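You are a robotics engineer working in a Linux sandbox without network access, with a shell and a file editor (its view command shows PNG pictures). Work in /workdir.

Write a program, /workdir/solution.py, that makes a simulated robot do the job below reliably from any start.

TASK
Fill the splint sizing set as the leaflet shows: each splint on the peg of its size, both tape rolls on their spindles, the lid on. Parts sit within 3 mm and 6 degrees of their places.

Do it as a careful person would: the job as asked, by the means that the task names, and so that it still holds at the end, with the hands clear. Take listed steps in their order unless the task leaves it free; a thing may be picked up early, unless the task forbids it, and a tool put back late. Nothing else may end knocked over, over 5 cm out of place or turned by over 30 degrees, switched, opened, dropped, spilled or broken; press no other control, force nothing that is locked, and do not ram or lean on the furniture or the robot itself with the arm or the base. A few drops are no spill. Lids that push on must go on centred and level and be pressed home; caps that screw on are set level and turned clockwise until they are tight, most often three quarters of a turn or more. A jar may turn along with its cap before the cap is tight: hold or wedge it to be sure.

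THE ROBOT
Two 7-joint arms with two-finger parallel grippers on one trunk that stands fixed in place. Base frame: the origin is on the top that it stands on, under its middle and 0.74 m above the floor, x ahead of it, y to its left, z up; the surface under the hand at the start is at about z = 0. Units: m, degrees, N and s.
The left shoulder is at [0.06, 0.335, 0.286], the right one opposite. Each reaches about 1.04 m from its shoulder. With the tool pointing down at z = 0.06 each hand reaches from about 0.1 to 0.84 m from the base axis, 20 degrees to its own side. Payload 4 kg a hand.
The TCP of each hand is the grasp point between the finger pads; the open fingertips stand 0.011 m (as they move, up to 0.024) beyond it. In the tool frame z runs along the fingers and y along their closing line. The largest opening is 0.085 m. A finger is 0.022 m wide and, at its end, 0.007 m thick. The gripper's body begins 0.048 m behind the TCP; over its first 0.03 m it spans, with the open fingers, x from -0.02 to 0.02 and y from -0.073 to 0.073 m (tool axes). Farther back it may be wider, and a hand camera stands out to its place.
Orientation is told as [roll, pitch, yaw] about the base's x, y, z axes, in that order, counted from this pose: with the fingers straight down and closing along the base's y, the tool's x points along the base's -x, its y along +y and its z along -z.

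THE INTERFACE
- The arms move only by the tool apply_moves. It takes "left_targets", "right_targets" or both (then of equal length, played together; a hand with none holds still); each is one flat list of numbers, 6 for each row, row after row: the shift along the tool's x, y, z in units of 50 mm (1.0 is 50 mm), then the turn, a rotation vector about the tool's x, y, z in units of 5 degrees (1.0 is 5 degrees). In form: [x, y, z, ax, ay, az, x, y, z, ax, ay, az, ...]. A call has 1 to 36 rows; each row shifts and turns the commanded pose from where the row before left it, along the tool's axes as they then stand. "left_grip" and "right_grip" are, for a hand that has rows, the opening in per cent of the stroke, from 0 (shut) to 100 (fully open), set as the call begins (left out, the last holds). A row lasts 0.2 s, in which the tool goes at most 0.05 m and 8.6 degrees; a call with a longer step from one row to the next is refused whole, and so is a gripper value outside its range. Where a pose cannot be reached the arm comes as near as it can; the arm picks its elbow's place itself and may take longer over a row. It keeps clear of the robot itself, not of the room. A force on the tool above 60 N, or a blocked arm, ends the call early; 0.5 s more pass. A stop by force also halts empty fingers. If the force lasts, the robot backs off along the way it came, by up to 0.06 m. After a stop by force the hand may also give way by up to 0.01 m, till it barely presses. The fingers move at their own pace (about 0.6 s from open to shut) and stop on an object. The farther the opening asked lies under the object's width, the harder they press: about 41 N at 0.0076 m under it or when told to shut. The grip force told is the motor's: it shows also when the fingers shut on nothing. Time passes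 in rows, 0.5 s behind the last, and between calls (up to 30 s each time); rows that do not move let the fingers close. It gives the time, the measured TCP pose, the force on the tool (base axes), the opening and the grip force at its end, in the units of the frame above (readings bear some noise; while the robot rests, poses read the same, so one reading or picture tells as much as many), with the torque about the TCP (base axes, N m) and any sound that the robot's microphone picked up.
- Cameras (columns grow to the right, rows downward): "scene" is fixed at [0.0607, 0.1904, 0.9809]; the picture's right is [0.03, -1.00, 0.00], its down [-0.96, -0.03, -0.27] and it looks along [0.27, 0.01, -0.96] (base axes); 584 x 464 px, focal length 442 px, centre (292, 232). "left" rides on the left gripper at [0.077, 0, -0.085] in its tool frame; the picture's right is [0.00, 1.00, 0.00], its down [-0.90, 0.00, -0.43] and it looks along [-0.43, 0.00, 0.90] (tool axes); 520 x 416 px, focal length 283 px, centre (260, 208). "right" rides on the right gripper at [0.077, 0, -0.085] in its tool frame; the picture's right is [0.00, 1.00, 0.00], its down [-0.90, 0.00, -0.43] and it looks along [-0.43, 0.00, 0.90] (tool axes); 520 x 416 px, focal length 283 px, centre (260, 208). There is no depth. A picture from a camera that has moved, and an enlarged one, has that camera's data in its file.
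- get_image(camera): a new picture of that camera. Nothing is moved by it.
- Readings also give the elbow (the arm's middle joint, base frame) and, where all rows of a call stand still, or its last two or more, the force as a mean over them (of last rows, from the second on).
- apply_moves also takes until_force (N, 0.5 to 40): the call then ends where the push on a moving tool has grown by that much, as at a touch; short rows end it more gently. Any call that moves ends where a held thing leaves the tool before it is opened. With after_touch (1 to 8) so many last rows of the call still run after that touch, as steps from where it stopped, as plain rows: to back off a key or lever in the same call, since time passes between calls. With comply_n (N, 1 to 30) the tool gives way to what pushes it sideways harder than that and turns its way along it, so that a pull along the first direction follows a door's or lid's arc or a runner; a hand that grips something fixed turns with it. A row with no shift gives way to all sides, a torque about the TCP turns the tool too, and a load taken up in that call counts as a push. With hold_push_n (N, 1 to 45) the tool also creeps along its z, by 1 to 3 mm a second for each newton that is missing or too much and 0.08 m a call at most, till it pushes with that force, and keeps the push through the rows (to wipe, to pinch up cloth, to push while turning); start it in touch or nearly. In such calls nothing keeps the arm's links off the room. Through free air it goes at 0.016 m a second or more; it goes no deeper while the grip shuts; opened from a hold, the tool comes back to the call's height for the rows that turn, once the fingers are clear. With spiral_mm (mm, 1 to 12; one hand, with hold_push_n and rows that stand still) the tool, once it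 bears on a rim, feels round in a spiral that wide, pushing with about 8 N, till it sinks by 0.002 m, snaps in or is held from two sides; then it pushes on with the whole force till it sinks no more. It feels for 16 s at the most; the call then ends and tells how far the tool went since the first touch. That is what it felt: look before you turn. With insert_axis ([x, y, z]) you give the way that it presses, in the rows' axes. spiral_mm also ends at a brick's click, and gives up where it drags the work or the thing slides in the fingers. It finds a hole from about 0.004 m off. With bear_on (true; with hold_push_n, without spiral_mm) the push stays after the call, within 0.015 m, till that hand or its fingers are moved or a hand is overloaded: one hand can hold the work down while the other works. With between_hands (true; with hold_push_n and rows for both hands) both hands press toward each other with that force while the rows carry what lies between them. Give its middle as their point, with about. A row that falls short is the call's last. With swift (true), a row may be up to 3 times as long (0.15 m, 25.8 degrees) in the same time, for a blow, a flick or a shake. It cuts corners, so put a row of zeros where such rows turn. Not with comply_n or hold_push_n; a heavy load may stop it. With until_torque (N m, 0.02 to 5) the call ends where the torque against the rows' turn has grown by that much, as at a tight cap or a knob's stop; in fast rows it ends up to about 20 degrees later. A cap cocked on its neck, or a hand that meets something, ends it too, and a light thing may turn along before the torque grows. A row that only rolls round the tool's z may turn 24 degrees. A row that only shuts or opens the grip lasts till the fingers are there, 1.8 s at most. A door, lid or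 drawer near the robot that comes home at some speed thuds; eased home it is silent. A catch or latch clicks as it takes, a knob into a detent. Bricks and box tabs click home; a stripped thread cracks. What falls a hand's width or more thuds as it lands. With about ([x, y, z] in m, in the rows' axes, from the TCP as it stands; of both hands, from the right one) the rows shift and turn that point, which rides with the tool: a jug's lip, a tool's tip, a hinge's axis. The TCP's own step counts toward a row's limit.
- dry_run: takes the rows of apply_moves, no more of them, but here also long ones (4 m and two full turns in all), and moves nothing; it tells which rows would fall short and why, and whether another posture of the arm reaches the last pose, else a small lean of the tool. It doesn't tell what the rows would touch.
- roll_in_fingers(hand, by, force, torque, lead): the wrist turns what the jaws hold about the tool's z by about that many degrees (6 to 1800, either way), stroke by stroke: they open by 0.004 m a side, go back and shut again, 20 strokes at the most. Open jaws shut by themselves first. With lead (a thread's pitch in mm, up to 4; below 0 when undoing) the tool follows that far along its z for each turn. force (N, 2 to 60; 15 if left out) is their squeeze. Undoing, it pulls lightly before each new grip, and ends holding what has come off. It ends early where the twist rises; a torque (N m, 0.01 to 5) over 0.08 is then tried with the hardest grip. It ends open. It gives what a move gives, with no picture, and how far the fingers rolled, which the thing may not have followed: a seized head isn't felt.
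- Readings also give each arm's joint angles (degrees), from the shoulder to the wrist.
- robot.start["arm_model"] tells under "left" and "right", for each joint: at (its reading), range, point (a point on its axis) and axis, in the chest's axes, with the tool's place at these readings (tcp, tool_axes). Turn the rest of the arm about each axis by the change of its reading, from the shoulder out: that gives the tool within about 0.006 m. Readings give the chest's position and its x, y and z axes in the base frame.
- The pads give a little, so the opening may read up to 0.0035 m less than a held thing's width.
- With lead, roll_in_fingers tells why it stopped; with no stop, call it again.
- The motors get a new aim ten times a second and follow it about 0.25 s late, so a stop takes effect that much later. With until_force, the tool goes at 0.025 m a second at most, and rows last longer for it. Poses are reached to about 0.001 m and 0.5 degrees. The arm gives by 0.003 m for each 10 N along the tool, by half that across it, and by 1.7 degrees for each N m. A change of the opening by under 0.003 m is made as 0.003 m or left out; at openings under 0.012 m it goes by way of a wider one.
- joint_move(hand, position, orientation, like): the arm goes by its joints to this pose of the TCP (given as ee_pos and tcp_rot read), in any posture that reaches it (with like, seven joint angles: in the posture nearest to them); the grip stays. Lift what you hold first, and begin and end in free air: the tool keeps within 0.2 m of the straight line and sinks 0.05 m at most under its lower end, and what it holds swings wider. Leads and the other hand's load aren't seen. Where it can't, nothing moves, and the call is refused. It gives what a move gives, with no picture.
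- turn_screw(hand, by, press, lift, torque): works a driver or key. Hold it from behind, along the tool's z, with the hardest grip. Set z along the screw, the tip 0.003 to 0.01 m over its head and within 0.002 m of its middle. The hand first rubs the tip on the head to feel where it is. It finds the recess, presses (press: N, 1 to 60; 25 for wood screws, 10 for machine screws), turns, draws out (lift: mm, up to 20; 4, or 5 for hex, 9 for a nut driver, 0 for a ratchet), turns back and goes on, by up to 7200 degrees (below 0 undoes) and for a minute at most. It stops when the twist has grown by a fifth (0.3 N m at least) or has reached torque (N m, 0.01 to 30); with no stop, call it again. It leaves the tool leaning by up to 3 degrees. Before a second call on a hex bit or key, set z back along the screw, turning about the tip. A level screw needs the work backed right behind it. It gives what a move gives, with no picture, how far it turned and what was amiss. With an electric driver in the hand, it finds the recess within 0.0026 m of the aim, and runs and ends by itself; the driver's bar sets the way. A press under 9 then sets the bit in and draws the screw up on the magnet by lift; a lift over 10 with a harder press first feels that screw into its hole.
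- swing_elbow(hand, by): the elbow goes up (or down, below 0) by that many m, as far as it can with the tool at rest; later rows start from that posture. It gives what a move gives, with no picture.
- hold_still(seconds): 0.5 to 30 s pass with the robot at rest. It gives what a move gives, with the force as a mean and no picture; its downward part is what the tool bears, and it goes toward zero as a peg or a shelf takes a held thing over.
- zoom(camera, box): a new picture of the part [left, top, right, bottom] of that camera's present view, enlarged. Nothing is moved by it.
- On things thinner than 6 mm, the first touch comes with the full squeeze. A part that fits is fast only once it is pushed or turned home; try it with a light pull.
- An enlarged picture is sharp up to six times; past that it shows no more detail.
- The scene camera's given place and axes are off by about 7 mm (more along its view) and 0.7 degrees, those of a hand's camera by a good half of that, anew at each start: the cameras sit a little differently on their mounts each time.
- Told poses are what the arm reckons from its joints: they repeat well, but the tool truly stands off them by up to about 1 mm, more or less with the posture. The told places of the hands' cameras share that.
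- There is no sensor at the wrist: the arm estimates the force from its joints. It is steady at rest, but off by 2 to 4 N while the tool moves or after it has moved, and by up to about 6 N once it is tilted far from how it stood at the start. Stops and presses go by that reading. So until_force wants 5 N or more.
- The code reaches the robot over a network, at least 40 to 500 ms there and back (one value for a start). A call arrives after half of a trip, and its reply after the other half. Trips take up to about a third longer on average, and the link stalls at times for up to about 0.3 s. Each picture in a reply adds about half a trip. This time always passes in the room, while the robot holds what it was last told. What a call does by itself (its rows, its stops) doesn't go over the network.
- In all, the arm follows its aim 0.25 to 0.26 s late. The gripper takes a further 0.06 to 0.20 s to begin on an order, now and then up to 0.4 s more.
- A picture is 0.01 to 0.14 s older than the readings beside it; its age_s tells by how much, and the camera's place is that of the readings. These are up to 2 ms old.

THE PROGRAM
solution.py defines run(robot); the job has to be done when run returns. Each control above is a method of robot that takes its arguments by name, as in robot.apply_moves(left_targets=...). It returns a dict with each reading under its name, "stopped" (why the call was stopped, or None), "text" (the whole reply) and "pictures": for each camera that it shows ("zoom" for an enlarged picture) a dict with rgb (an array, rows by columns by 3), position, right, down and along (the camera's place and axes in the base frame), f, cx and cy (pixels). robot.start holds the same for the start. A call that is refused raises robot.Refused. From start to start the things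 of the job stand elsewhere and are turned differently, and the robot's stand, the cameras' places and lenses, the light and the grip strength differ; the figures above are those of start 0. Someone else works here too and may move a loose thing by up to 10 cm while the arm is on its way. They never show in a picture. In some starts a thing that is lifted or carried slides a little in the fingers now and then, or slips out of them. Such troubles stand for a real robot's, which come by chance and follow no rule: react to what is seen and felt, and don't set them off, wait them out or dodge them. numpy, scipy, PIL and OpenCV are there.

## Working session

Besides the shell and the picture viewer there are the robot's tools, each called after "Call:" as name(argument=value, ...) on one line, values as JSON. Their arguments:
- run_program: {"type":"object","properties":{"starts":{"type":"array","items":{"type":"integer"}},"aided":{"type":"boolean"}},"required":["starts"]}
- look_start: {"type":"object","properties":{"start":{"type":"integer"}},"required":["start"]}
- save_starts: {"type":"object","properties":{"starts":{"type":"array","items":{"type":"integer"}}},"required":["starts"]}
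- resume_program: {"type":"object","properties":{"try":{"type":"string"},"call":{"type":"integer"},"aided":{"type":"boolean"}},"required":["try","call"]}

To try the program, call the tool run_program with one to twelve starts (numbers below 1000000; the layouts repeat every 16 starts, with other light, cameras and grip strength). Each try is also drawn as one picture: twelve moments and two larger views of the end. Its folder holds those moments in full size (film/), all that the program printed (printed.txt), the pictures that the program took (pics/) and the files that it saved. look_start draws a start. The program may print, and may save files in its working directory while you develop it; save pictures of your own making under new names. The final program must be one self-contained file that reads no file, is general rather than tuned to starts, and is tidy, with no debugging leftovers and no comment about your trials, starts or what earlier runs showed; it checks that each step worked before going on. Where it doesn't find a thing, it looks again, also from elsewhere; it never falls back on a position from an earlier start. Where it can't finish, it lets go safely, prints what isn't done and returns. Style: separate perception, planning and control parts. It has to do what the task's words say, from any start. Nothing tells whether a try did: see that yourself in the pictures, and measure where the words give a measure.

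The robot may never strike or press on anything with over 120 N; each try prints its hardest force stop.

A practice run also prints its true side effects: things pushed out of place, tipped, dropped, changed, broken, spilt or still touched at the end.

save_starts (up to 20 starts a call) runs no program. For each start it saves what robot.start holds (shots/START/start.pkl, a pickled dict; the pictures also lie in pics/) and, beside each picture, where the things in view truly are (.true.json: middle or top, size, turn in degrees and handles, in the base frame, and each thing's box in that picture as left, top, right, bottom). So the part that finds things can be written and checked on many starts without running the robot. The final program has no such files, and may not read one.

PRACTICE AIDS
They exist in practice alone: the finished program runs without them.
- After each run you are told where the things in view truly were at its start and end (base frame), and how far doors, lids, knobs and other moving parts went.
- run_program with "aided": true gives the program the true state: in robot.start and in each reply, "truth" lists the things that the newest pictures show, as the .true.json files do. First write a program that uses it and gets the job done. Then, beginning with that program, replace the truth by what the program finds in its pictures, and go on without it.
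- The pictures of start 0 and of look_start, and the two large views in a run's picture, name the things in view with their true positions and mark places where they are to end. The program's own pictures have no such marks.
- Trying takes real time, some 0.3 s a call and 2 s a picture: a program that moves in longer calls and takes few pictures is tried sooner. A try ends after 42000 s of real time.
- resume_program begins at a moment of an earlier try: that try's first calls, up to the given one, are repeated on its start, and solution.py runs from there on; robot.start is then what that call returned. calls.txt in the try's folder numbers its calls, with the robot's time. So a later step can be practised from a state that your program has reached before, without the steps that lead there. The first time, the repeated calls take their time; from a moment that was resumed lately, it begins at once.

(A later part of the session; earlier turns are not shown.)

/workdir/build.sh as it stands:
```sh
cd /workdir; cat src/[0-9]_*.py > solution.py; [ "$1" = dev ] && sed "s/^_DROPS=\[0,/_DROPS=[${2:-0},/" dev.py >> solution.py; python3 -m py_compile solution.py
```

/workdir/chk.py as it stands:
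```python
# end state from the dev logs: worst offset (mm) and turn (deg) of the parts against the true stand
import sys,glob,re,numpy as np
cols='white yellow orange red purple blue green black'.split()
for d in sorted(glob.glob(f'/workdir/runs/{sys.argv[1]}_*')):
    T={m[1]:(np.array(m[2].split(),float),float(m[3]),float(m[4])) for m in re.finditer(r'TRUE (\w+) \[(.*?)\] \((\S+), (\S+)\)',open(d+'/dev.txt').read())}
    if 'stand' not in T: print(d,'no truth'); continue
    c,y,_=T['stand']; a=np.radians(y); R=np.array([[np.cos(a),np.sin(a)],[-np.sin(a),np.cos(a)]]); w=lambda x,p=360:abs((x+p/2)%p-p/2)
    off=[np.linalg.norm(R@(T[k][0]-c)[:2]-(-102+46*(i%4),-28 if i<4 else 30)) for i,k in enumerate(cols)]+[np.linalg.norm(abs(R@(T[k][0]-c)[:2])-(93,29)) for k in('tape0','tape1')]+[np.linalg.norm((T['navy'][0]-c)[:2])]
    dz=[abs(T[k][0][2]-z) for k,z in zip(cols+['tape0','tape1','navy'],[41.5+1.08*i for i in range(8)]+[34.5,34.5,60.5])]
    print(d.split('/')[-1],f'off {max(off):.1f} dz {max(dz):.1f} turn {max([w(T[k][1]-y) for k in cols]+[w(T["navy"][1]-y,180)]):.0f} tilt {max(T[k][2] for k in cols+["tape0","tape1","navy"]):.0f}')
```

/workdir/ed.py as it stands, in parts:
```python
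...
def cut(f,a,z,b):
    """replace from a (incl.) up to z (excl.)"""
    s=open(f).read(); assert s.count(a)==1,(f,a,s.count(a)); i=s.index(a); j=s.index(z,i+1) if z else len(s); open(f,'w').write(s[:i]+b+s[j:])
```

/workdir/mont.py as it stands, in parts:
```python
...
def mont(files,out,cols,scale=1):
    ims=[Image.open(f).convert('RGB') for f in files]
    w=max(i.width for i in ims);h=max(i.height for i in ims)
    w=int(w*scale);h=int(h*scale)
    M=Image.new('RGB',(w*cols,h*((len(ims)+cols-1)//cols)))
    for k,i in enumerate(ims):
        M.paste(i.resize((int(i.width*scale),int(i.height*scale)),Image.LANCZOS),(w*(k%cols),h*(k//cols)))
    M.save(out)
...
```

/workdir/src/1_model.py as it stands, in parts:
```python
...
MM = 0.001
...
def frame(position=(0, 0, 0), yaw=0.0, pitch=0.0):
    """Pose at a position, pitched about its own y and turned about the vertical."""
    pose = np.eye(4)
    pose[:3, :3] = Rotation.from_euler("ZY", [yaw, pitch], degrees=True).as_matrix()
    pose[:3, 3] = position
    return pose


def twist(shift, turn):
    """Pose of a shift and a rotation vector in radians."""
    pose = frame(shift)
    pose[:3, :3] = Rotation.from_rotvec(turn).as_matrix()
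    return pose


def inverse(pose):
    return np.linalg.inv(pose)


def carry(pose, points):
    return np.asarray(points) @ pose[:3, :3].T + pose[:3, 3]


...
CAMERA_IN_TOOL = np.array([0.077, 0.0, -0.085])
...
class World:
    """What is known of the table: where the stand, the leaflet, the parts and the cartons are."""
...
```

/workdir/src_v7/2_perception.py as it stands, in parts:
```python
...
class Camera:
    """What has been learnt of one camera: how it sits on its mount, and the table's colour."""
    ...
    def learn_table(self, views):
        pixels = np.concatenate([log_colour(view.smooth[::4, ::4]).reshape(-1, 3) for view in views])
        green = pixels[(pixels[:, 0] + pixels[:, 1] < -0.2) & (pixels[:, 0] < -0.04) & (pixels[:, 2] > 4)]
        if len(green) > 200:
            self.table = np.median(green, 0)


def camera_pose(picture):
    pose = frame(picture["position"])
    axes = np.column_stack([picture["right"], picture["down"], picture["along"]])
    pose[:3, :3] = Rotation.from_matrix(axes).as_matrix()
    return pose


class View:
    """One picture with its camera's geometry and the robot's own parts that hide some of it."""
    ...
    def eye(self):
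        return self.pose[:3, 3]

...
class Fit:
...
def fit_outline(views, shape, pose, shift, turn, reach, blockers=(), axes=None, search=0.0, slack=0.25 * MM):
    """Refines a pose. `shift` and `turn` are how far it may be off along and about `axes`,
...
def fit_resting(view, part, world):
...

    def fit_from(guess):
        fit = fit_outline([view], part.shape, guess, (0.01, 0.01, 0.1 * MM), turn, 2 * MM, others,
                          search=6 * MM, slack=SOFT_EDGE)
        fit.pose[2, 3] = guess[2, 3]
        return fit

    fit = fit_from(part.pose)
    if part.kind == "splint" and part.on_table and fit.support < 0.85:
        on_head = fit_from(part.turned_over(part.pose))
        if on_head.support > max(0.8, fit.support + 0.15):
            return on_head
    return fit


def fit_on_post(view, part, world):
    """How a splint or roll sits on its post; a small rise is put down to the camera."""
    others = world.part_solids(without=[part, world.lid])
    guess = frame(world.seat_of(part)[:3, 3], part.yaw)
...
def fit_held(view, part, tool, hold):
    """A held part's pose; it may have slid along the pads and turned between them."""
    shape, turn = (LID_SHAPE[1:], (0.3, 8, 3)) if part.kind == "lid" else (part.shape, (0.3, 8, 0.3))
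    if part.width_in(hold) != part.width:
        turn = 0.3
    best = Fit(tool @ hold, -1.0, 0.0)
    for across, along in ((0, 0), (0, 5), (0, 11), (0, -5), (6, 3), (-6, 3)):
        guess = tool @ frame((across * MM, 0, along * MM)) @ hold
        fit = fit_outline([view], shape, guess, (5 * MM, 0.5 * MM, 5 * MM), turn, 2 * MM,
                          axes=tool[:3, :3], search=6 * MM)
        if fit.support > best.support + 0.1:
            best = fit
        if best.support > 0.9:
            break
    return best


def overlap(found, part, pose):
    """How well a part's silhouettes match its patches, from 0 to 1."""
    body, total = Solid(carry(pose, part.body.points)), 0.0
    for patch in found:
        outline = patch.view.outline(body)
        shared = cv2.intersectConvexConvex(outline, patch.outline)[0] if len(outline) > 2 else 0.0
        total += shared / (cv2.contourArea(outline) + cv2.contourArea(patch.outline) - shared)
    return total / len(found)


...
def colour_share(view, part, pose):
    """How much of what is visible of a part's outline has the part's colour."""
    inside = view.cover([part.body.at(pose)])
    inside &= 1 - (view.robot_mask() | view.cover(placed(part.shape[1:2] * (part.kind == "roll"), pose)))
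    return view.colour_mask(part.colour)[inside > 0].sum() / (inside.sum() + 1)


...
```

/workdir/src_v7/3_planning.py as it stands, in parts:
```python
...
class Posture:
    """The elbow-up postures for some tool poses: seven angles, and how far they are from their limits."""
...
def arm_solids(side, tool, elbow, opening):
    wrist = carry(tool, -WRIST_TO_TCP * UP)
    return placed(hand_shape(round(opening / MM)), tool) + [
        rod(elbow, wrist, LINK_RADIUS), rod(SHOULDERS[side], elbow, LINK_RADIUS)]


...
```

```bash
cd /workdir; grep -n calibrate_mount runs/031_start112/dev.txt; sed -n '/^class Camera/,/^class Votes/p' src/2_perception.py | head -150; python3 - <<'E'
import glob,os,json
R='runs/031_start112'
calls=[l.split() for l in open(R+'/calls.txt')]
pc=[c for c in calls if c[3] in('get_image','zoom')]
pics=sorted(p for p in glob.glob(R+'/pics/*.png') if not os.path.basename(p).startswith('000'))
print(len(pc),len(pics))
sel=[]
for c,p in zip(pc,pics):
    if int(c[0]) in (152,159,216,223,232,241,259,268):
        print(c[0],c[1],os.path.basename(p)); sel.append(p)
from mont import mont
mont(sel,'m.png',4,0.7)
E
```

```text
14:[72s c45] calibrate_mount [ -1.3   1.7 -13.3] [ 0.4 -2.6 -0.7]/10 [371.5 223.8   0. ] y-138.7 t0.0
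31:[106s c67] calibrate_mount [ 0.7 -0.7  4.4] [0.2 0.7 2.7]/10 [371.1 223.8   0. ] y-138.4 t0.0
class Camera:
    """What has been learnt of one camera: how it sits on its mount, and the table's colour."""

    def __init__(self):
        self.mount = np.eye(4)
        self.calibrated = False
        self.table = np.array([-0.19, -0.15, 5.0])

    def learn_table(self, views):
        pixels = np.concatenate([log_colour(view.smooth[::4, ::4]).reshape(-1, 3) for view in views])
        green = pixels[(pixels[:, 0] + pixels[:, 1] < -0.2) & (pixels[:, 0] < -0.04) & (pixels[:, 2] > 4)]
        if len(green) > 200:
            self.table = np.median(green, 0)


def camera_pose(picture):
    pose = frame(picture["position"])
    axes = np.column_stack([picture["right"], picture["down"], picture["along"]])
    pose[:3, :3] = Rotation.from_matrix(axes).as_matrix()
    return pose


class View:
    """One picture with its camera's geometry and the robot's own parts that hide some of it."""

    def __init__(self, picture, camera, told, robot_solids=()):
        self.camera, self.told = camera, told
        self.robot_solids = list(robot_solids)
        self.smooth = cv2.GaussianBlur(np.asarray(picture["rgb"], np.float32), (0, 0), 0.8)
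        self.size = np.array(self.smooth.shape[1::-1])
        self.focal = picture["f"]
        self.centre = np.array([picture["cx"], picture["cy"]]) - 0.5

    @property
    def pose(self):
        return self.told @ self.camera.mount

    @property
    def eye(self):
        return self.pose[:3, 3]

    def local(self, points):
        pose = self.pose
        return (np.asarray(points) - pose[:3, 3]) @ pose[:3, :3]

    def project(self, points):
        local = self.local(points)
        return self.centre + self.focal * local[..., :2] / np.maximum(local[..., 2:], 0.004)

    def ray(self, pixel):
        ray = self.pose[:3, :3] @ np.append((pixel - self.centre) / self.focal, 1)
        return ray / np.linalg.norm(ray)

    def on_level(self, pixel, height):
        """Where a pixel's ray meets a level plane, or None if it does not."""
        ray = self.ray(pixel)
        return self.eye + ray * (height - self.eye[2]) / ray[2] if ray[2] < -0.15 else None

    def scale(self, point):
        """Pixels to the metre at a point."""
        return self.focal / max(self.local(point)[2], 0.02)

    def contains(self, pixels, border=0):
        return ((pixels >= border) & (pixels <= self.size - 1 - border)).all(-1)

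    def sample(self, image, pixels):
        flat = pixels.reshape(-1, 2).clip(-10, 5000).astype(np.float32)
        padded = np.resize(flat, (len(flat) // 512 + 1, 512, 2))
        values = cv2.remap(image, padded, None, cv2.INTER_LINEAR, borderMode=cv2.BORDER_REPLICATE)
        return values.reshape(-1, *image.shape[2:])[:len(flat)].reshape(pixels.shape[:-1] + image.shape[2:])

    def outline(self, solid, near=0.01):
        """A solid's outline in pixels, without what lies behind the camera."""
        local = self.local(solid.points)
        front, back = local[local[:, 2] >= near], local[local[:, 2] < near]
        if not len(front):
            return np.full((1, 2), -100, np.float32)
        shares = (front[:, None, 2:] - near) / (front[:, None, 2:] - back[:, 2:])
        local = np.concatenate([front, (front[:, None] + shares * (back - front[:, None])).reshape(-1, 3)])
        return cv2.convexHull((self.centre + self.focal * local[:, :2] / local[:, 2:]).astype(np.float32))[:, 0]

    def cover(self, solids, grow=0):
        """Mask of the pixels that the solids cover."""
        mask, (width, height) = np.zeros(self.size[::-1], np.uint8), self.size
        frame_corners = np.float32([(-20, -20), (width + 20, -20), (width + 20, height + 20), (-20, height + 20)])
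        for outline in map(self.outline, solids):
            if np.abs(outline).max() > 3000:
                outline = cv2.intersectConvexConvex(outline, frame_corners)[1]
            if outline is not None:
                cv2.fillConvexPoly(mask, np.round(outline).astype(np.int32), 1)
        return cv2.dilate(mask, np.ones((2 * grow + 1,) * 2, np.uint8)) if grow else mask

    def robot_mask(self):
        return self.cover(self.robot_solids, 2 if self.camera.calibrated else 8)

    @cached_property
    def tint(self):
        """Hue, saturation and log brightness of every pixel."""
        colour = log_colour(self.smooth) - self.camera.table.astype(np.float32)
        a, b = colour[..., 0] + TABLE_TINT[0], colour[..., 1] + TABLE_TINT[1]
        return np.degrees(np.arctan2(b, a)), np.hypot(a, b), colour[..., 2]

    def colour_mask(self, name):
        hue, saturation, level = self.tint
        if name == "print":
            patch = np.ones((15, 15), np.uint8)
            sheet = cv2.morphologyEx(self.colour_mask("paper"), cv2.MORPH_CLOSE, patch, iterations=2)
            return sheet * cv2.dilate(sheet * (cv2.morphologyEx(level, cv2.MORPH_BLACKHAT, patch) > 0.3), patch)
        return np.any([(np.abs(wrap(hue - centre)) <= tolerance) & (saturation >= weak) & (saturation <= strong)
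                       & (level >= dark) & (level <= bright)
                       for centre, tolerance, weak, strong, dark, bright in COLOURS[name]], 0).astype(np.float32)

    @cached_property
    def gradients(self):
        return [cv2.Sobel(self.smooth, cv2.CV_32F, *order, ksize=1) / 2 for order in ((1, 0), (0, 1))]

    @cached_property
    def edge_floor(self):
        """Least slope that counts as an edge and not as grain."""
        return max(1.5, 2.5 * np.median(np.linalg.norm(self.gradients[0][::3, ::3], axis=-1)))

    def slope(self, pixels, normals):
        dx, dy = (self.sample(gradient, pixels) for gradient in self.gradients)
        return np.linalg.norm(dx * normals[..., :1] + dy * normals[..., 1:], axis=-1)

    def find_edges(self, pixels, normals, reach):
        """Offset along each normal to the clearest edge nearby, and whether there is one."""
        steps = np.arange(-reach - 0.5, reach + 0.75, 0.5)
        slope = self.slope(pixels[:, None] + steps[:, None] * normals[:, None], normals[:, None])
        before, middle, after = slope[:, :-2], slope[:, 1:-1], slope[:, 2:]
        peaks = (middle >= before) & (middle >= after) & (middle > self.edge_floor)
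        merit = peaks * np.sqrt(middle) * np.exp(-0.5 * (steps[1:-1] / reach) ** 2)
        rows, best = np.arange(len(pixels)), merit.argmax(1)
        a, b, c = before[rows, best], middle[rows, best], after[rows, best]
        fine = np.clip(0.5 * (a - c) / np.minimum(a - 2 * b + c, -1e-6), -1, 1)
        return steps[1:-1][best] + 0.5 * fine, peaks.any(1)

    def best_shift(self, pixels, normals, reach):
        """The shift of a whole outline that lays it best on the picture's edges."""
        steps = np.linspace(-reach, reach, 2 * int(min(reach / 1.2, 20)) + 1)
        shifts = np.stack(np.meshgrid(steps, steps), -1).reshape(-1, 2)
        every = max(1, len(pixels) // 120)
        slope = self.slope(pixels[::every] + shifts[:, None], normals[::every])
        return shifts[np.minimum(slope, 5 * self.edge_floor).mean(1).argmax()]


def bearing(view, point):
    """The side from which a view shows a point."""
    x, y, _ = view.eye - point
    return np.degrees(np.arctan2(y, x))
214 214
152 220.7 179_zoom.png
159 228.2 186_zoom.png
216 298.8 248_zoom.png
223 306.0 255_zoom.png
232 315.6 265_zoom.png
241 325.4 275_zoom.png
259 346.1 294_zoom.png
268 357.8 304_zoom.png
```

View /workdir/m.png

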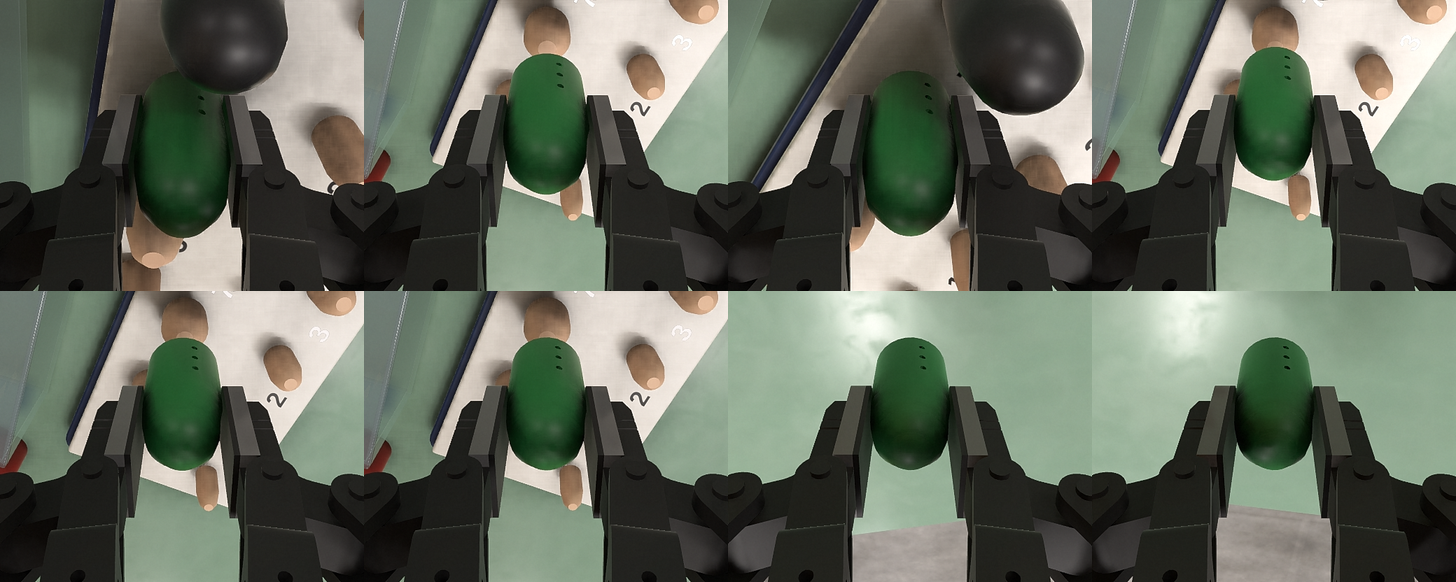

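```bash
cd /workdir; cat src/[0-9]_*.py > /tmp/sol.py; cat > t32.py <<'E'
import sys; sys.path.insert(0,'/tmp')
import json,numpy as np,glob,os
from PIL import Image
from sol import *
np.set_printoptions(precision=1,suppress=True)
R='runs/031_start112/pics/'
def pic(n):
    j=json.load(open(R+n+'.json')); j['rgb']=np.asarray(Image.open(R+n+'.png').convert('RGB')); return j
cam=Camera(); cam.mount=twist(np.array([-1.3,1.7,-13.3])*MM,np.radians([.04,-.26,-.07])); cam.calibrated=True
cam.learn_table([View(pic(n),cam,np.eye(4)) for n in('004_left','008_left','012_left')])
cit=np.eye(4); cit[:3,3]=CAMERA_IN_TOOL; cit[:3,:3]=Rotation.from_matrix(np.column_stack([[0,1,0],[-.9,0,-.43],[-.43,0,.9]])).as_matrix()
# exact from start picture
p0=pic('000_left')
def view(n,op=.0275):
    p=pic(n); told=camera_pose(p); tool=told@inverse(cit)
    s=arm_solids('left',tool,Posture('left',tool).elbow[0],op)
    return View(p,cam,told,s[:7]+s[-1:]),tool
W=World(); part=W.parts[1]
v,tool=view('248_zoom')
hold=inverse(tool)@frame((.3985,.2078,.022),-131); hold[1,3]=0
f=fit_held(v,part,tool,hold); hold=inverse(tool)@f.pose; print(f.support,hold[:3,3]*1e3)
for n in ('186_zoom','255_zoom','265_zoom','275_zoom','294_zoom','304_zoom'):
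    v,tool=view(n); print(n)
    for across,along in ((0,0),(0,5),(0,11),(0,17),(0,23),(0,-5),(6,3),(-6,3)):
        g=tool@frame((across*MM,0,along*MM))@hold
        r=fit_outline([v],part.shape,g,(5*MM,.5*MM,5*MM),(.3,8,.3),2*MM,axes=tool[:3,:3],search=6*MM)
        h=inverse(tool)@r.pose; m=part.centre
        print('  ',across,along,(carry(h,m)-carry(hold,m))*1e3,Rotation.from_matrix(h[:3,:3]@hold[:3,:3].T).as_rotvec(degrees=True),f'{r.support:.2f} col {colour_share(v,part,r.pose):.2f}')
E
python3 t32.py
```

```text
0.8888888888888888 [ 1.5 -1.4 29.4]
186_zoom
   0 0 [1.8 0.2 6.6] [-0.1  5.  -0. ] 0.53 col 0.79
   0 5 [ 0.8 -0.2  9.5] [ 0.1  4.1 -0. ] 0.59 col 0.83
   0 11 [ 1.1 -0.1 12.9] [-0.1 -1.4 -0. ] 0.95 col 0.93
   0 17 [ 1.  -0.1 13.1] [-0.2 -1.3 -0. ] 0.96 col 0.93
   0 23 [ 1.3  0.1 15.8] [-0.  -5.3 -0. ] 0.67 col 0.95
   0 -5 [ 3.  -0.5 -1.1] [ 0.1  4.2 -0. ] 0.28 col 0.69
   6 3 [ 1.7 -0.3  9. ] [ 0.   2.2 -0. ] 0.62 col 0.84
   -6 3 [-6.6 -0.1  6. ] [ 0.   0.2 -0. ] 0.28 col 0.68
255_zoom
   0 0 [-0.1 -0.4  7.9] [-0.   9.6 -0.1] 0.38 col 0.69
   0 5 [ 1.2 -0.2 13.4] [ 0.1  6.  -0. ] 0.54 col 0.79
   0 11 [ 0.8 -0.3 14. ] [-0.   6.5  0. ] 0.54 col 0.79
   0 17 [-0.2 -0.  20.8] [-0.6  0.4 -0. ] 0.89 col 0.93
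   0 23 [-0.7 -0.  21.5] [-0.5  0.9  0. ] 0.78 col 0.94
   0 -5 [ 1.1 -0.4 -0.1] [-0.   4.8  0. ] 0.26 col 0.59
   6 3 [ 3.3 -0.5 10. ] [ 0.1  4.8 -0.1] 0.52 col 0.77
   -6 3 [-6.5 -0.9  6.2] [ 0.   9.1 -0. ] 0.31 col 0.58
265_zoom
   0 0 [ 1.7 -0.2  8.2] [ 0.2  3.  -0. ] 0.42 col 0.73
   0 5 [ 1.6 -0.4 12.4] [ 0.2  6.4 -0.1] 0.59 col 0.78
   0 11 [ 1.  -0.5 14.1] [-0.1  5.9  0. ] 0.59 col 0.80
   0 17 [ 0.5 -0.1 20.1] [-0.3 -0.6 -0. ] 0.89 col 0.93
   0 23 [ 0.3 -0.1 20.3] [-0.4 -0.4  0. ] 0.88 col 0.94
   0 -5 [-0.6 -0.3 -3.3] [0.  3.9 0. ] 0.34 col 0.54
   6 3 [ 3.6 -0.7 10.1] [ 0.   3.7 -0.1] 0.53 col 0.78
   -6 3 [-4.7  0.3  6.8] [-0.1  5.7 -0. ] 0.28 col 0.60
275_zoom
   0 0 [ 1.5 -0.6  5.9] [ 0.   6.5 -0. ] 0.35 col 0.68
   0 5 [ 1.8 -0.6 13.1] [ 0.1  5.1 -0.1] 0.59 col 0.80
   0 11 [-1.4 -0.1 17.3] [-0.   9.1 -0. ] 0.52 col 0.80
   0 17 [ 0.6 -0.1 20.1] [ 0.  -0.5  0. ] 0.89 col 0.93
   0 23 [ 0.1 -0.1 20.8] [-0.1 -0.   0. ] 0.88 col 0.94
   0 -5 [ 1.  -0.5  0.5] [ 0.1  5.4 -0.1] 0.27 col 0.59
   6 3 [ 4.  -0.8  9.7] [ 0.2  3.5 -0.1] 0.58 col 0.78
   -6 3 [-3.9 -0.   0.6] [ 0.1  8.7 -0. ] 0.35 col 0.54
294_zoom
   0 0 [ 2.1  0.4 -5.7] [ 0.2  0.7 -0. ] 0.42 col 0.52
   0 5 [-1.1 -0.1 17.1] [-0.1  8.1 -0.1] 0.47 col 0.82
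   0 11 [-1.5  0.  18.6] [-0.1  7.8 -0. ] 0.56 col 0.84
   0 17 [ 0.7 -0.1 20. ] [-0.2 -0.7 -0. ] 0.88 col 0.95
   0 23 [ 0.5 -0.1 20.3] [-0.2 -0.5  0. ] 0.90 col 0.95
   0 -5 [ 3.   0.2 -7.4] [ 0.   0.6 -0. ] 0.41 col 0.52
   6 3 [ 3.5 -0.6 11.4] [ 0.   2.4 -0.1] 0.45 col 0.82
   -6 3 [-6.  -0.6  6.2] [ 0.   5.4 -0.1] 0.29 col 0.57
304_zoom
   0 0 [ 1.2 -0.4  0.5] [-0.1  2.1  0. ] 0.36 col 0.60
   0 5 [ 0.8 -0.  19.2] [-0.  -0.1 -0.1] 0.64 col 0.93
   0 11 [ 0.5 -0.  19.6] [ 0.   0.2 -0.1] 0.65 col 0.93
   0 17 [ 0.5 -0.1 20.3] [-0.2 -0.5  0. ] 0.91 col 0.95
   0 23 [ 0.4 -0.1 20.5] [-0.2 -0.4  0. ] 0.90 col 0.95
   0 -5 [ 2.4  0.4 -6. ] [ 0.1 -1.5  0. ] 0.51 col 0.52
   6 3 [ 1.6  0.  18.7] [ 0.  -1.7 -0.1] 0.86 col 0.95
   -6 3 [-3.  -0.1  2.4] [-0.1  3.3 -0. ] 0.46 col 0.56
```

```bash
cd /workdir; python3 - <<'E'
from ed import *
cut(P,'''    best = Fit(tool @ hold, -1.0, 0.0)
    for across, along in''','''def overlap(''','''
    def fit_from(guess):
        return fit_outline([view], shape, guess, (5 * MM, 0.5 * MM, 5 * MM), turn, 2 * MM,
                           axes=tool[:3, :3], search=6 * MM)

    best = Fit(tool @ hold, -1.0, 0.0)
    for across, along in ((0, 0), (0, 6), (0, 12), (0, 18), (0, 24), (0, -5), (6, 3), (-6, 3)):
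        fit = fit_from(tool @ frame((across * MM, 0, along * MM)) @ hold)
        if fit.support > best.support + 0.1:
            best = fit
        if best.support > 0.9:
            return best
    again = fit_from(best.pose)
    return again if again.support > best.support + 0.1 else best


''')
E
sed -n '/^def fit_held/,/^def /p' src/2_perception.py; cat src/[0-9]_*.py > /tmp/sol.py; cat >> t32.py <<'E'
print('----')
for n in ('186_zoom','255_zoom','265_zoom','275_zoom','294_zoom','304_zoom','248_zoom'):
    v,tool=view(n); r=fit_held(v,part,tool,hold); h=inverse(tool)@r.pose; m=part.centre
    print(n,(carry(h,m)-carry(hold,m))*1e3,Rotation.from_matrix(h[:3,:3]@hold[:3,:3].T).as_rotvec(degrees=True),f'{r.support:.2f}')
E
python3 t32.py | sed -n '/----/,$p'; grep -n "^CRUISE" src/*.py; sh build.sh dev 0
```

```text
def fit_held(view, part, tool, hold):
    """A held part's pose; it may have slid along the pads and turned between them."""
    shape, turn = (LID_SHAPE[1:], (0.3, 8, 3)) if part.kind == "lid" else (part.shape, (0.3, 8, 0.3))
    if part.width_in(hold) != part.width:
        turn = 0.3

    def fit_from(guess):
        return fit_outline([view], shape, guess, (5 * MM, 0.5 * MM, 5 * MM), turn, 2 * MM,
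                           axes=tool[:3, :3], search=6 * MM)

    best = Fit(tool @ hold, -1.0, 0.0)
    for across, along in ((0, 0), (0, 6), (0, 12), (0, 18), (0, 24), (0, -5), (6, 3), (-6, 3)):
        fit = fit_from(tool @ frame((across * MM, 0, along * MM)) @ hold)
        if fit.support > best.support + 0.1:
            best = fit
        if best.support > 0.9:
            return best
    again = fit_from(best.pose)
    return again if again.support > best.support + 0.1 else best


def overlap(found, part, pose):
----
186_zoom [ 1.1 -0.1 12.9] [-0.1 -1.4 -0. ] 0.93
255_zoom [-0.3 -0.  20.9] [-0.6  0.5  0. ] 0.88
265_zoom [ 0.5 -0.1 20.1] [-0.4 -0.6 -0. ] 0.89
275_zoom [ 0.5 -0.1 20.2] [-0.  -0.4  0. ] 0.90
294_zoom [ 0.7 -0.1 20. ] [-0.2 -0.7 -0. ] 0.88
304_zoom [ 0.7 -0.1 20.1] [-0.2 -0.7  0. ] 0.89
248_zoom [ 0.5 -0.1 -0.5] [-0.  -0.5  0. ] 0.91
src/3_planning.py:6:CRUISE = 0.1                # the hand and its load travel above everything that lies loose
```

Call:
run_program(starts=[112,96,128,144], aided=true)

```text
start 112: the program ran to its end; ended at 693 s after 524 calls; force stops 0; side effects: none; picture: runs/032_start112/film.png
truly, at the start (base frame, m): sizing stand middle [0.371, 0.224, 0.025], turned -139.0 degrees; white mallet splint middle [0.537, 0.343, 0.02], turned 27.0 degrees; yellow mallet splint middle [0.176, 0.17, 0.021], turned -171.0 degrees; orange mallet splint middle [0.296, -0.019, 0.022], turned -175.0 degrees; red mallet splint middle [0.552, 0.254, 0.023], turned 103.0 degrees; purple mallet splint middle [0.212, 0.108, 0.024], turned 89.0 degrees; green mallet splint middle [0.496, 0.448, 0.026], turned -7.0 degrees; black mallet splint middle [0.273, 0.336, 0.027], turned -164.0 degrees; strapping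 tape roll middle [0.573, 0.48, 0.013], turned 120.0 degrees; strapping tape roll middle [0.166, 0.053, 0.013], turned 64.0 degrees; sizing set lid middle [0.46, 0.09, 0.047], turned -134.0 degrees; sizing set leaflet middle [0.593, -0.038, 0.133], turned -137.0 degrees
truly, at the end (base frame, m): sizing stand middle [0.371, 0.224, 0.025], turned -139.0 degrees; white mallet splint middle [0.429, 0.312, 0.042], turned -139.0 degrees; yellow mallet splint middle [0.395, 0.282, 0.043], turned -139.0 degrees; orange mallet splint middle [0.36, 0.251, 0.044], turned -139.0 degrees; red mallet splint middle [0.326, 0.221, 0.045], turned -140.0 degrees; purple mallet splint middle [0.467, 0.269, 0.046], turned -139.0 degrees; blue mallet splint middle [0.433, 0.239, 0.047], turned -136.0 degrees; green mallet splint middle [0.399, 0.208, 0.048], turned -139.0 degrees; black mallet splint middle [0.364, 0.178, 0.049], turned -138.0 degrees; strapping tape roll middle [0.32, 0.141, 0.035], turned 101.0 degrees; strapping tape roll middle [0.282, 0.184, 0.035], turned 93.0 degrees; sizing set lid middle [0.371, 0.224, 0.061], turned -139.0 degrees; sizing set leaflet middle [0.593, -0.038, 0.133], turned -137.0 degrees; set sleeves carton middle [0.237, -0.414, 0.06], turned -133.0 degrees
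The set is filled and closed.

start 96: the program ran to its end; ended at 734 s after 571 calls; force stops 0; side effects: none; picture: runs/032_start96/film.png
truly, at the start (base frame, m): sizing stand middle [0.371, 0.224, 0.025], turned -139.0 degrees; white mallet splint middle [0.537, 0.343, 0.02], turned 27.0 degrees; yellow mallet splint middle [0.176, 0.17, 0.021], turned -171.0 degrees; orange mallet splint middle [0.296, -0.019, 0.022], turned -175.0 degrees; red mallet splint middle [0.552, 0.254, 0.023], turned 103.0 degrees; purple mallet splint middle [0.212, 0.108, 0.024], turned 89.0 degrees; blue mallet splint middle [0.134, 0.212, 0.025], turned -102.0 degrees; green mallet splint middle [0.496, 0.448, 0.026], turned -7.0 degrees; black mallet splint middle [0.273, 0.336, 0.027], turned -164.0 degrees; strapping tape roll middle [0.573, 0.48, 0.013], turned 120.0 degrees; strapping tape roll middle [0.166, 0.053, 0.013], turned 64.0 degrees; sizing set lid middle [0.46, 0.09, 0.047], turned -134.0 degrees; sizing set leaflet middle [0.593, -0.038, 0.133], turned -137.0 degrees
truly, at the end (base frame, m): sizing stand middle [0.371, 0.224, 0.025], turned -139.0 degrees; white mallet splint middle [0.428, 0.312, 0.042], turned -136.0 degrees; yellow mallet splint middle [0.394, 0.282, 0.043], turned -137.0 degrees; orange mallet splint middle [0.36, 0.252, 0.044], turned -138.0 degrees; red mallet splint middle [0.325, 0.221, 0.045], turned -141.0 degrees; purple mallet splint middle [0.467, 0.27, 0.046], turned -138.0 degrees; blue mallet splint middle [0.433, 0.239, 0.047], turned -137.0 degrees; green mallet splint middle [0.398, 0.208, 0.048], turned -139.0 degrees; black mallet splint middle [0.364, 0.178, 0.049], turned -137.0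 degrees; strapping tape roll middle [0.32, 0.141, 0.035], turned 23.0 degrees; strapping tape roll middle [0.281, 0.184, 0.035], turned 93.0 degrees; sizing set lid middle [0.37, 0.225, 0.061], turned -139.0 degrees; sizing set leaflet middle [0.593, -0.038, 0.133], turned -137.0 degrees; set sleeves carton middle [0.237, -0.414, 0.06], turned -133.0 degrees
lid: the left arm was stopped (stopped in row 2 (left hand): the held thing left the tool; the commanded pose is now the measured one)
The set is filled and closed.

start 128: the program ran to its end; ended at 603 s after 468 calls; force stops 0; side effects: none; picture: runs/032_start128/film.png
truly, at the start (base frame, m): sizing stand middle [0.371, 0.224, 0.025], turned -139.0 degrees; white mallet splint middle [0.537, 0.343, 0.02], turned 27.0 degrees; yellow mallet splint middle [0.176, 0.17, 0.021], turned -171.0 degrees; orange mallet splint middle [0.296, -0.019, 0.022], turned -175.0 degrees; red mallet splint middle [0.552, 0.254, 0.023], turned 103.0 degrees; purple mallet splint middle [0.212, 0.108, 0.024], turned 89.0 degrees; blue mallet splint middle [0.134, 0.212, 0.025], turned -102.0 degrees; green mallet splint middle [0.496, 0.448, 0.026], turned -7.0 degrees; black mallet splint middle [0.273, 0.336, 0.027], turned -164.0 degrees; strapping tape roll middle [0.573, 0.48, 0.013], turned 120.0 degrees; strapping tape roll middle [0.166, 0.053, 0.013], turned 64.0 degrees; sizing set lid middle [0.46, 0.09, 0.047], turned -134.0 degrees; sizing set leaflet middle [0.593, -0.038, 0.133], turned -137.0 degrees
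truly, at the end (base frame, m): sizing stand middle [0.371, 0.224, 0.025], turned -139.0 degrees; white mallet splint middle [0.428, 0.312, 0.042], turned -138.0 degrees; yellow mallet splint middle [0.395, 0.282, 0.043], turned -139.0 degrees; orange mallet splint middle [0.36, 0.251, 0.044], turned -137.0 degrees; red mallet splint middle [0.325, 0.221, 0.045], turned -139.0 degrees; purple mallet splint middle [0.467, 0.269, 0.046], turned -139.0 degrees; blue mallet splint middle [0.433, 0.239, 0.047], turned -138.0 degrees; green mallet splint middle [0.398, 0.208, 0.048], turned -138.0 degrees; black mallet splint middle [0.363, 0.177, 0.049], turned -138.0 degrees; strapping tape roll middle [0.321, 0.141, 0.035], turned 23.0 degrees; strapping tape roll middle [0.282, 0.183, 0.035], turned 93.0 degrees; sizing set lid middle [0.371, 0.223, 0.061], turned -139.0 degrees; sizing set leaflet middle [0.593, -0.038, 0.133], turned -137.0 degrees; set sleeves carton middle [0.237, -0.414, 0.06], turned -133.0 degrees
The set is filled and closed.

start 144: the program ran to its end; ended at 565 s after 467 calls; force stops 0; side effects: none; picture: runs/032_start144/film.png
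truly, at the start (base frame, m): sizing stand middle [0.371, 0.224, 0.025], turned -139.0 degrees; white mallet splint middle [0.537, 0.343, 0.02], turned 27.0 degrees; yellow mallet splint middle [0.176, 0.17, 0.021], turned -171.0 degrees; orange mallet splint middle [0.296, -0.019, 0.022], turned -175.0 degrees; red mallet splint middle [0.552, 0.254, 0.023], turned 103.0 degrees; purple mallet splint middle [0.212, 0.108, 0.024], turned 89.0 degrees; blue mallet splint middle [0.134, 0.212, 0.025], turned -102.0 degrees; green mallet splint middle [0.496, 0.448, 0.026], turned -7.0 degrees; black mallet splint middle [0.273, 0.336, 0.027], turned -164.0 degrees; strapping tape roll middle [0.573, 0.48, 0.013], turned 120.0 degrees; strapping tape roll middle [0.166, 0.053, 0.013], turned 64.0 degrees; sizing set lid middle [0.46, 0.09, 0.047], turned -134.0 degrees; sizing set leaflet middle [0.593, -0.038, 0.133], turned -137.0 degrees
truly, at the end (base frame, m): sizing stand middle [0.371, 0.223, 0.025], turned -139.0 degrees; white mallet splint middle [0.429, 0.312, 0.042], turned -140.0 degrees; yellow mallet splint middle [0.395, 0.282, 0.043], turned -138.0 degrees; orange mallet splint middle [0.359, 0.251, 0.044], turned -138.0 degrees; red mallet splint middle [0.325, 0.221, 0.045], turned -140.0 degrees; purple mallet splint middle [0.468, 0.268, 0.046], turned -139.0 degrees; blue mallet splint middle [0.433, 0.238, 0.047], turned -137.0 degrees; green mallet splint middle [0.398, 0.208, 0.048], turned -140.0 degrees; black mallet splint middle [0.363, 0.177, 0.049], turned -138.0 degrees; strapping tape roll middle [0.32, 0.141, 0.035], turned 94.0 degrees; strapping tape roll middle [0.282, 0.184, 0.035], turned 92.0 degrees; sizing set lid middle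 [0.371, 0.224, 0.061], turned -139.0 degrees; sizing set leaflet middle [0.593, -0.038, 0.133], turned -137.0 degrees; set sleeves carton middle [0.237, -0.414, 0.06], turned -133.0 degrees
The set is filled and closed.
```

```bash
cd /workdir; python3 chk.py 032; n=$(grep -n "== lid" runs/032_start96/dev.txt | head -1 | cut -d: -f1); sed -n "$n,+45p" runs/032_start96/dev.txt | cut -c1-190 | grep -v -E "SPIN|best_spin"; grep -h -E "ERR|REFUSED" runs/032_*/dev.txt | head
```

```text
032_start112 off 1.0 dz 0.5 turn 3 tilt 0
032_start128 off 1.9 dz 0.5 turn 2 tilt 0
032_start144 off 1.2 dz 0.5 turn 2 tilt 0
032_start96 off 1.8 dz 0.5 turn 3 tilt 0
[649s c498] transfer == lid left yaw -135 lean -0 open 27 spin 180 goal [369.7 223.7  14. ] y41.3 t0.0
[656s c500] drive left [459.  91. 183.] y-135 l-0 roll -83 elb 38
[657s c502] fit_lid [459.3  90.3  -0. ] y45.3 t0.0 sup 1.00 seen 1.00 | true-est [ 0.7 -0.3  0.5] y-179 tilt 0/0
[657s c503] fit_lid [459.3  90.3  -0.3] y45.5 t0.0 sup 1.00 seen 1.00 | true-est [ 0.7 -0.3  0.8] y-180 tilt 0/0
[665s c506] feel_towards short 0.2 err[-0.1 -0.3  0.2]
[666s c507] set_opening 11.5 -> 16.0 F 20.8
[667s c510] fit_held navy d[-0.3 -0.1  0.5] rot[-0.1 -1.   0.1] sup 1.00 seen 0.59 col 0.81 | true-est [0.6 0.6 0.8] y-180 tilt 0/0
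[671s c512]   stop: apply_moves stopped in row 2 (left hand): the held thing left the tool; the commanded pose is now the measured one
[671s c512]   !! advance the left arm was stopped (stopped in row 2 (left hand): the held thing left the tool; the commanded pose is now the measured one)
[673s c514] drive left [464.  93. 260.] y-135 l6 roll -86 elb 30
[679s c519] untwist from [  4.1  24.4 -43.   92.1  14.   65.7  34. ] rise 0.00
[682s c520] turn_joints left -> [-24.5  18.7  -1.3  93.2  -4.4  64.5  50.8] want [-25.6  18.6   0.   93.3  -4.9  64.3  51.3] err[-0.5 -0.2 -0. ]
[682s c520] drive left [452. 115. 260.] y105 l6 roll 51 elb 8
[683s c523] fit_lid [438.8 120.7   2.3] y43.7 t8.5 sup 0.66 seen 1.00 | true-est [ 5.3 -0.8 -1.3] y179 tilt 0/9
[683s c523] fit_lid [440.1 151.4  12.3] y44.8 t25.1 sup 0.54 seen 1.00 | true-est [  4.5 -13.8  -7.4] y178 tilt 0/25
[683s c523] fit_lid [450.1 119.2  -1.9] y43.2 t0.2 sup 1.00 seen 1.00 | true-est [ 0.7 -0.1  2.4] y180 tilt 0/0
[683s c523] fit_lid [450.1 119.2  -1.9] y43.2 t0.2 sup 1.00 seen 1.00 | true-est [ 0.7 -0.1  2.4] y180 tilt 0/0
[683s c523] fit_lid [439.2 150.4  13.1] y44.8 t24.8 sup 0.50 seen 1.00 | true-est [  4.8 -13.2  -8.3] y178 tilt 0/25
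[683s c523] fit_lid [413.1 125.8  11.1] y40.6 t27.8 sup 0.55 seen 1.00 | true-est [16.5 -3.  -5.2] y-178 tilt 0/28
[683s c523] fit_lid [450.1 119.2  -1.9] y43.2 t0.2 sup 1.00 seen 1.00 | true-est [ 0.7 -0.1  2.4] y180 tilt 0/0
[683s c523] fit_lid [450.1 119.2  -1.9] y43.2 t0.2 sup 1.00 seen 1.00 | true-est [ 0.7 -0.1  2.4] y180 tilt 0/0
[683s c523] fit_fallen navy [450.1 119.2   0. ] y43.2 t0.0 sup 1.00 seen 1.00 | true-est [ 0.9 -0.2  0.5] y180 tilt 0/0
[683s c523] examine navy True
[686s c525] drive left [451. 115. 260.] y105 l6 roll 51 elb 8
[688s c527] fit_lid [450.5 118.7  -0. ] y43.0 t0.0 sup 1.00 seen 1.00 | true-est [0.5 0.3 0.5] y180 tilt 0/0
[688s c528] fit_lid [450.6 118.7  -0.2] y43.1 t0.0 sup 1.00 seen 1.00 | true-est [0.4 0.3 0.7] y180 tilt 0/0
[695s c532] drive left [370. 223. 209.] y-75 l6 roll -121 elb 41
[696s c534] fit_lid [446.4 115.   -0. ] y42.3 t0.0 sup 0.77 seen 0.73 | true-est [4.6 4.  0.5] y-179 tilt 0/0
[696s c534] fit_stand [369.5 223.7  -0. ] y-138.6 t0.0 sup 0.85 seen 0.82
[696s c535] fit_on_post black d[0.6 0.  0. ] sup 0.94 seen 1.00 col 0.78 | true-est [ 1.2  0.5 -0.1] y2 tilt 0/0
[696s c535] in_place black splint (size 8) True [-0.5  0.4  0. ] y1.1 t0.0
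[696s c536] fit_on_post green d[-0.2 -0.1  0. ] sup 0.97 seen 1.00 col 0.65 | true-est [ 1.4  0.3 -0.1] y-0 tilt 0/0
[696s c536] in_place green splint (size 7) True [ 0.3 -0.1  0. ] y-0.7 t0.0
[696s c537] fit_on_post blue d[0.1 0.2 0. ] sup 0.98 seen 1.00 col 0.60 | true-est [1.6 0.6 0. ] y2 tilt 0/0
[696s c537] in_place blue splint (size 6) True [-0.2 -0.1  0. ] y1.4 t0.0
[696s c538] fit_on_post purple d[0.  0.2 0. ] sup 0.97 seen 1.00 col 0.72 | true-est [1.1 1.1 0.1] y1 tilt 0/0
```

```bash
cd /workdir; rm -rf src_v8; cp -r src src_v8; sh build.sh; wc -l solution.py; awk 'length>120' solution.py | wc -l; grep -n -i -E "truth|debug|open\(|pickle|imwrite|start [0-9]|trial|TODO|DEV" solution.py; md5sum solution.py; tail -12 solution.py
```

```text
2408 solution.py
0
d9db95dde865180dcc49b764c0f264db  solution.py
        return False


def run(robot):
    job = Job(robot)
    try:
        job.run()
    except MISHAPS as mishap:
        print(f"Stopped: {mishap}")
    job.handling.stand_down()
    left = [part.name for part in job.world.parts if not part.seated]
    print("Not done: " + ", ".join(left) if left else "The set is filled and closed.")
```

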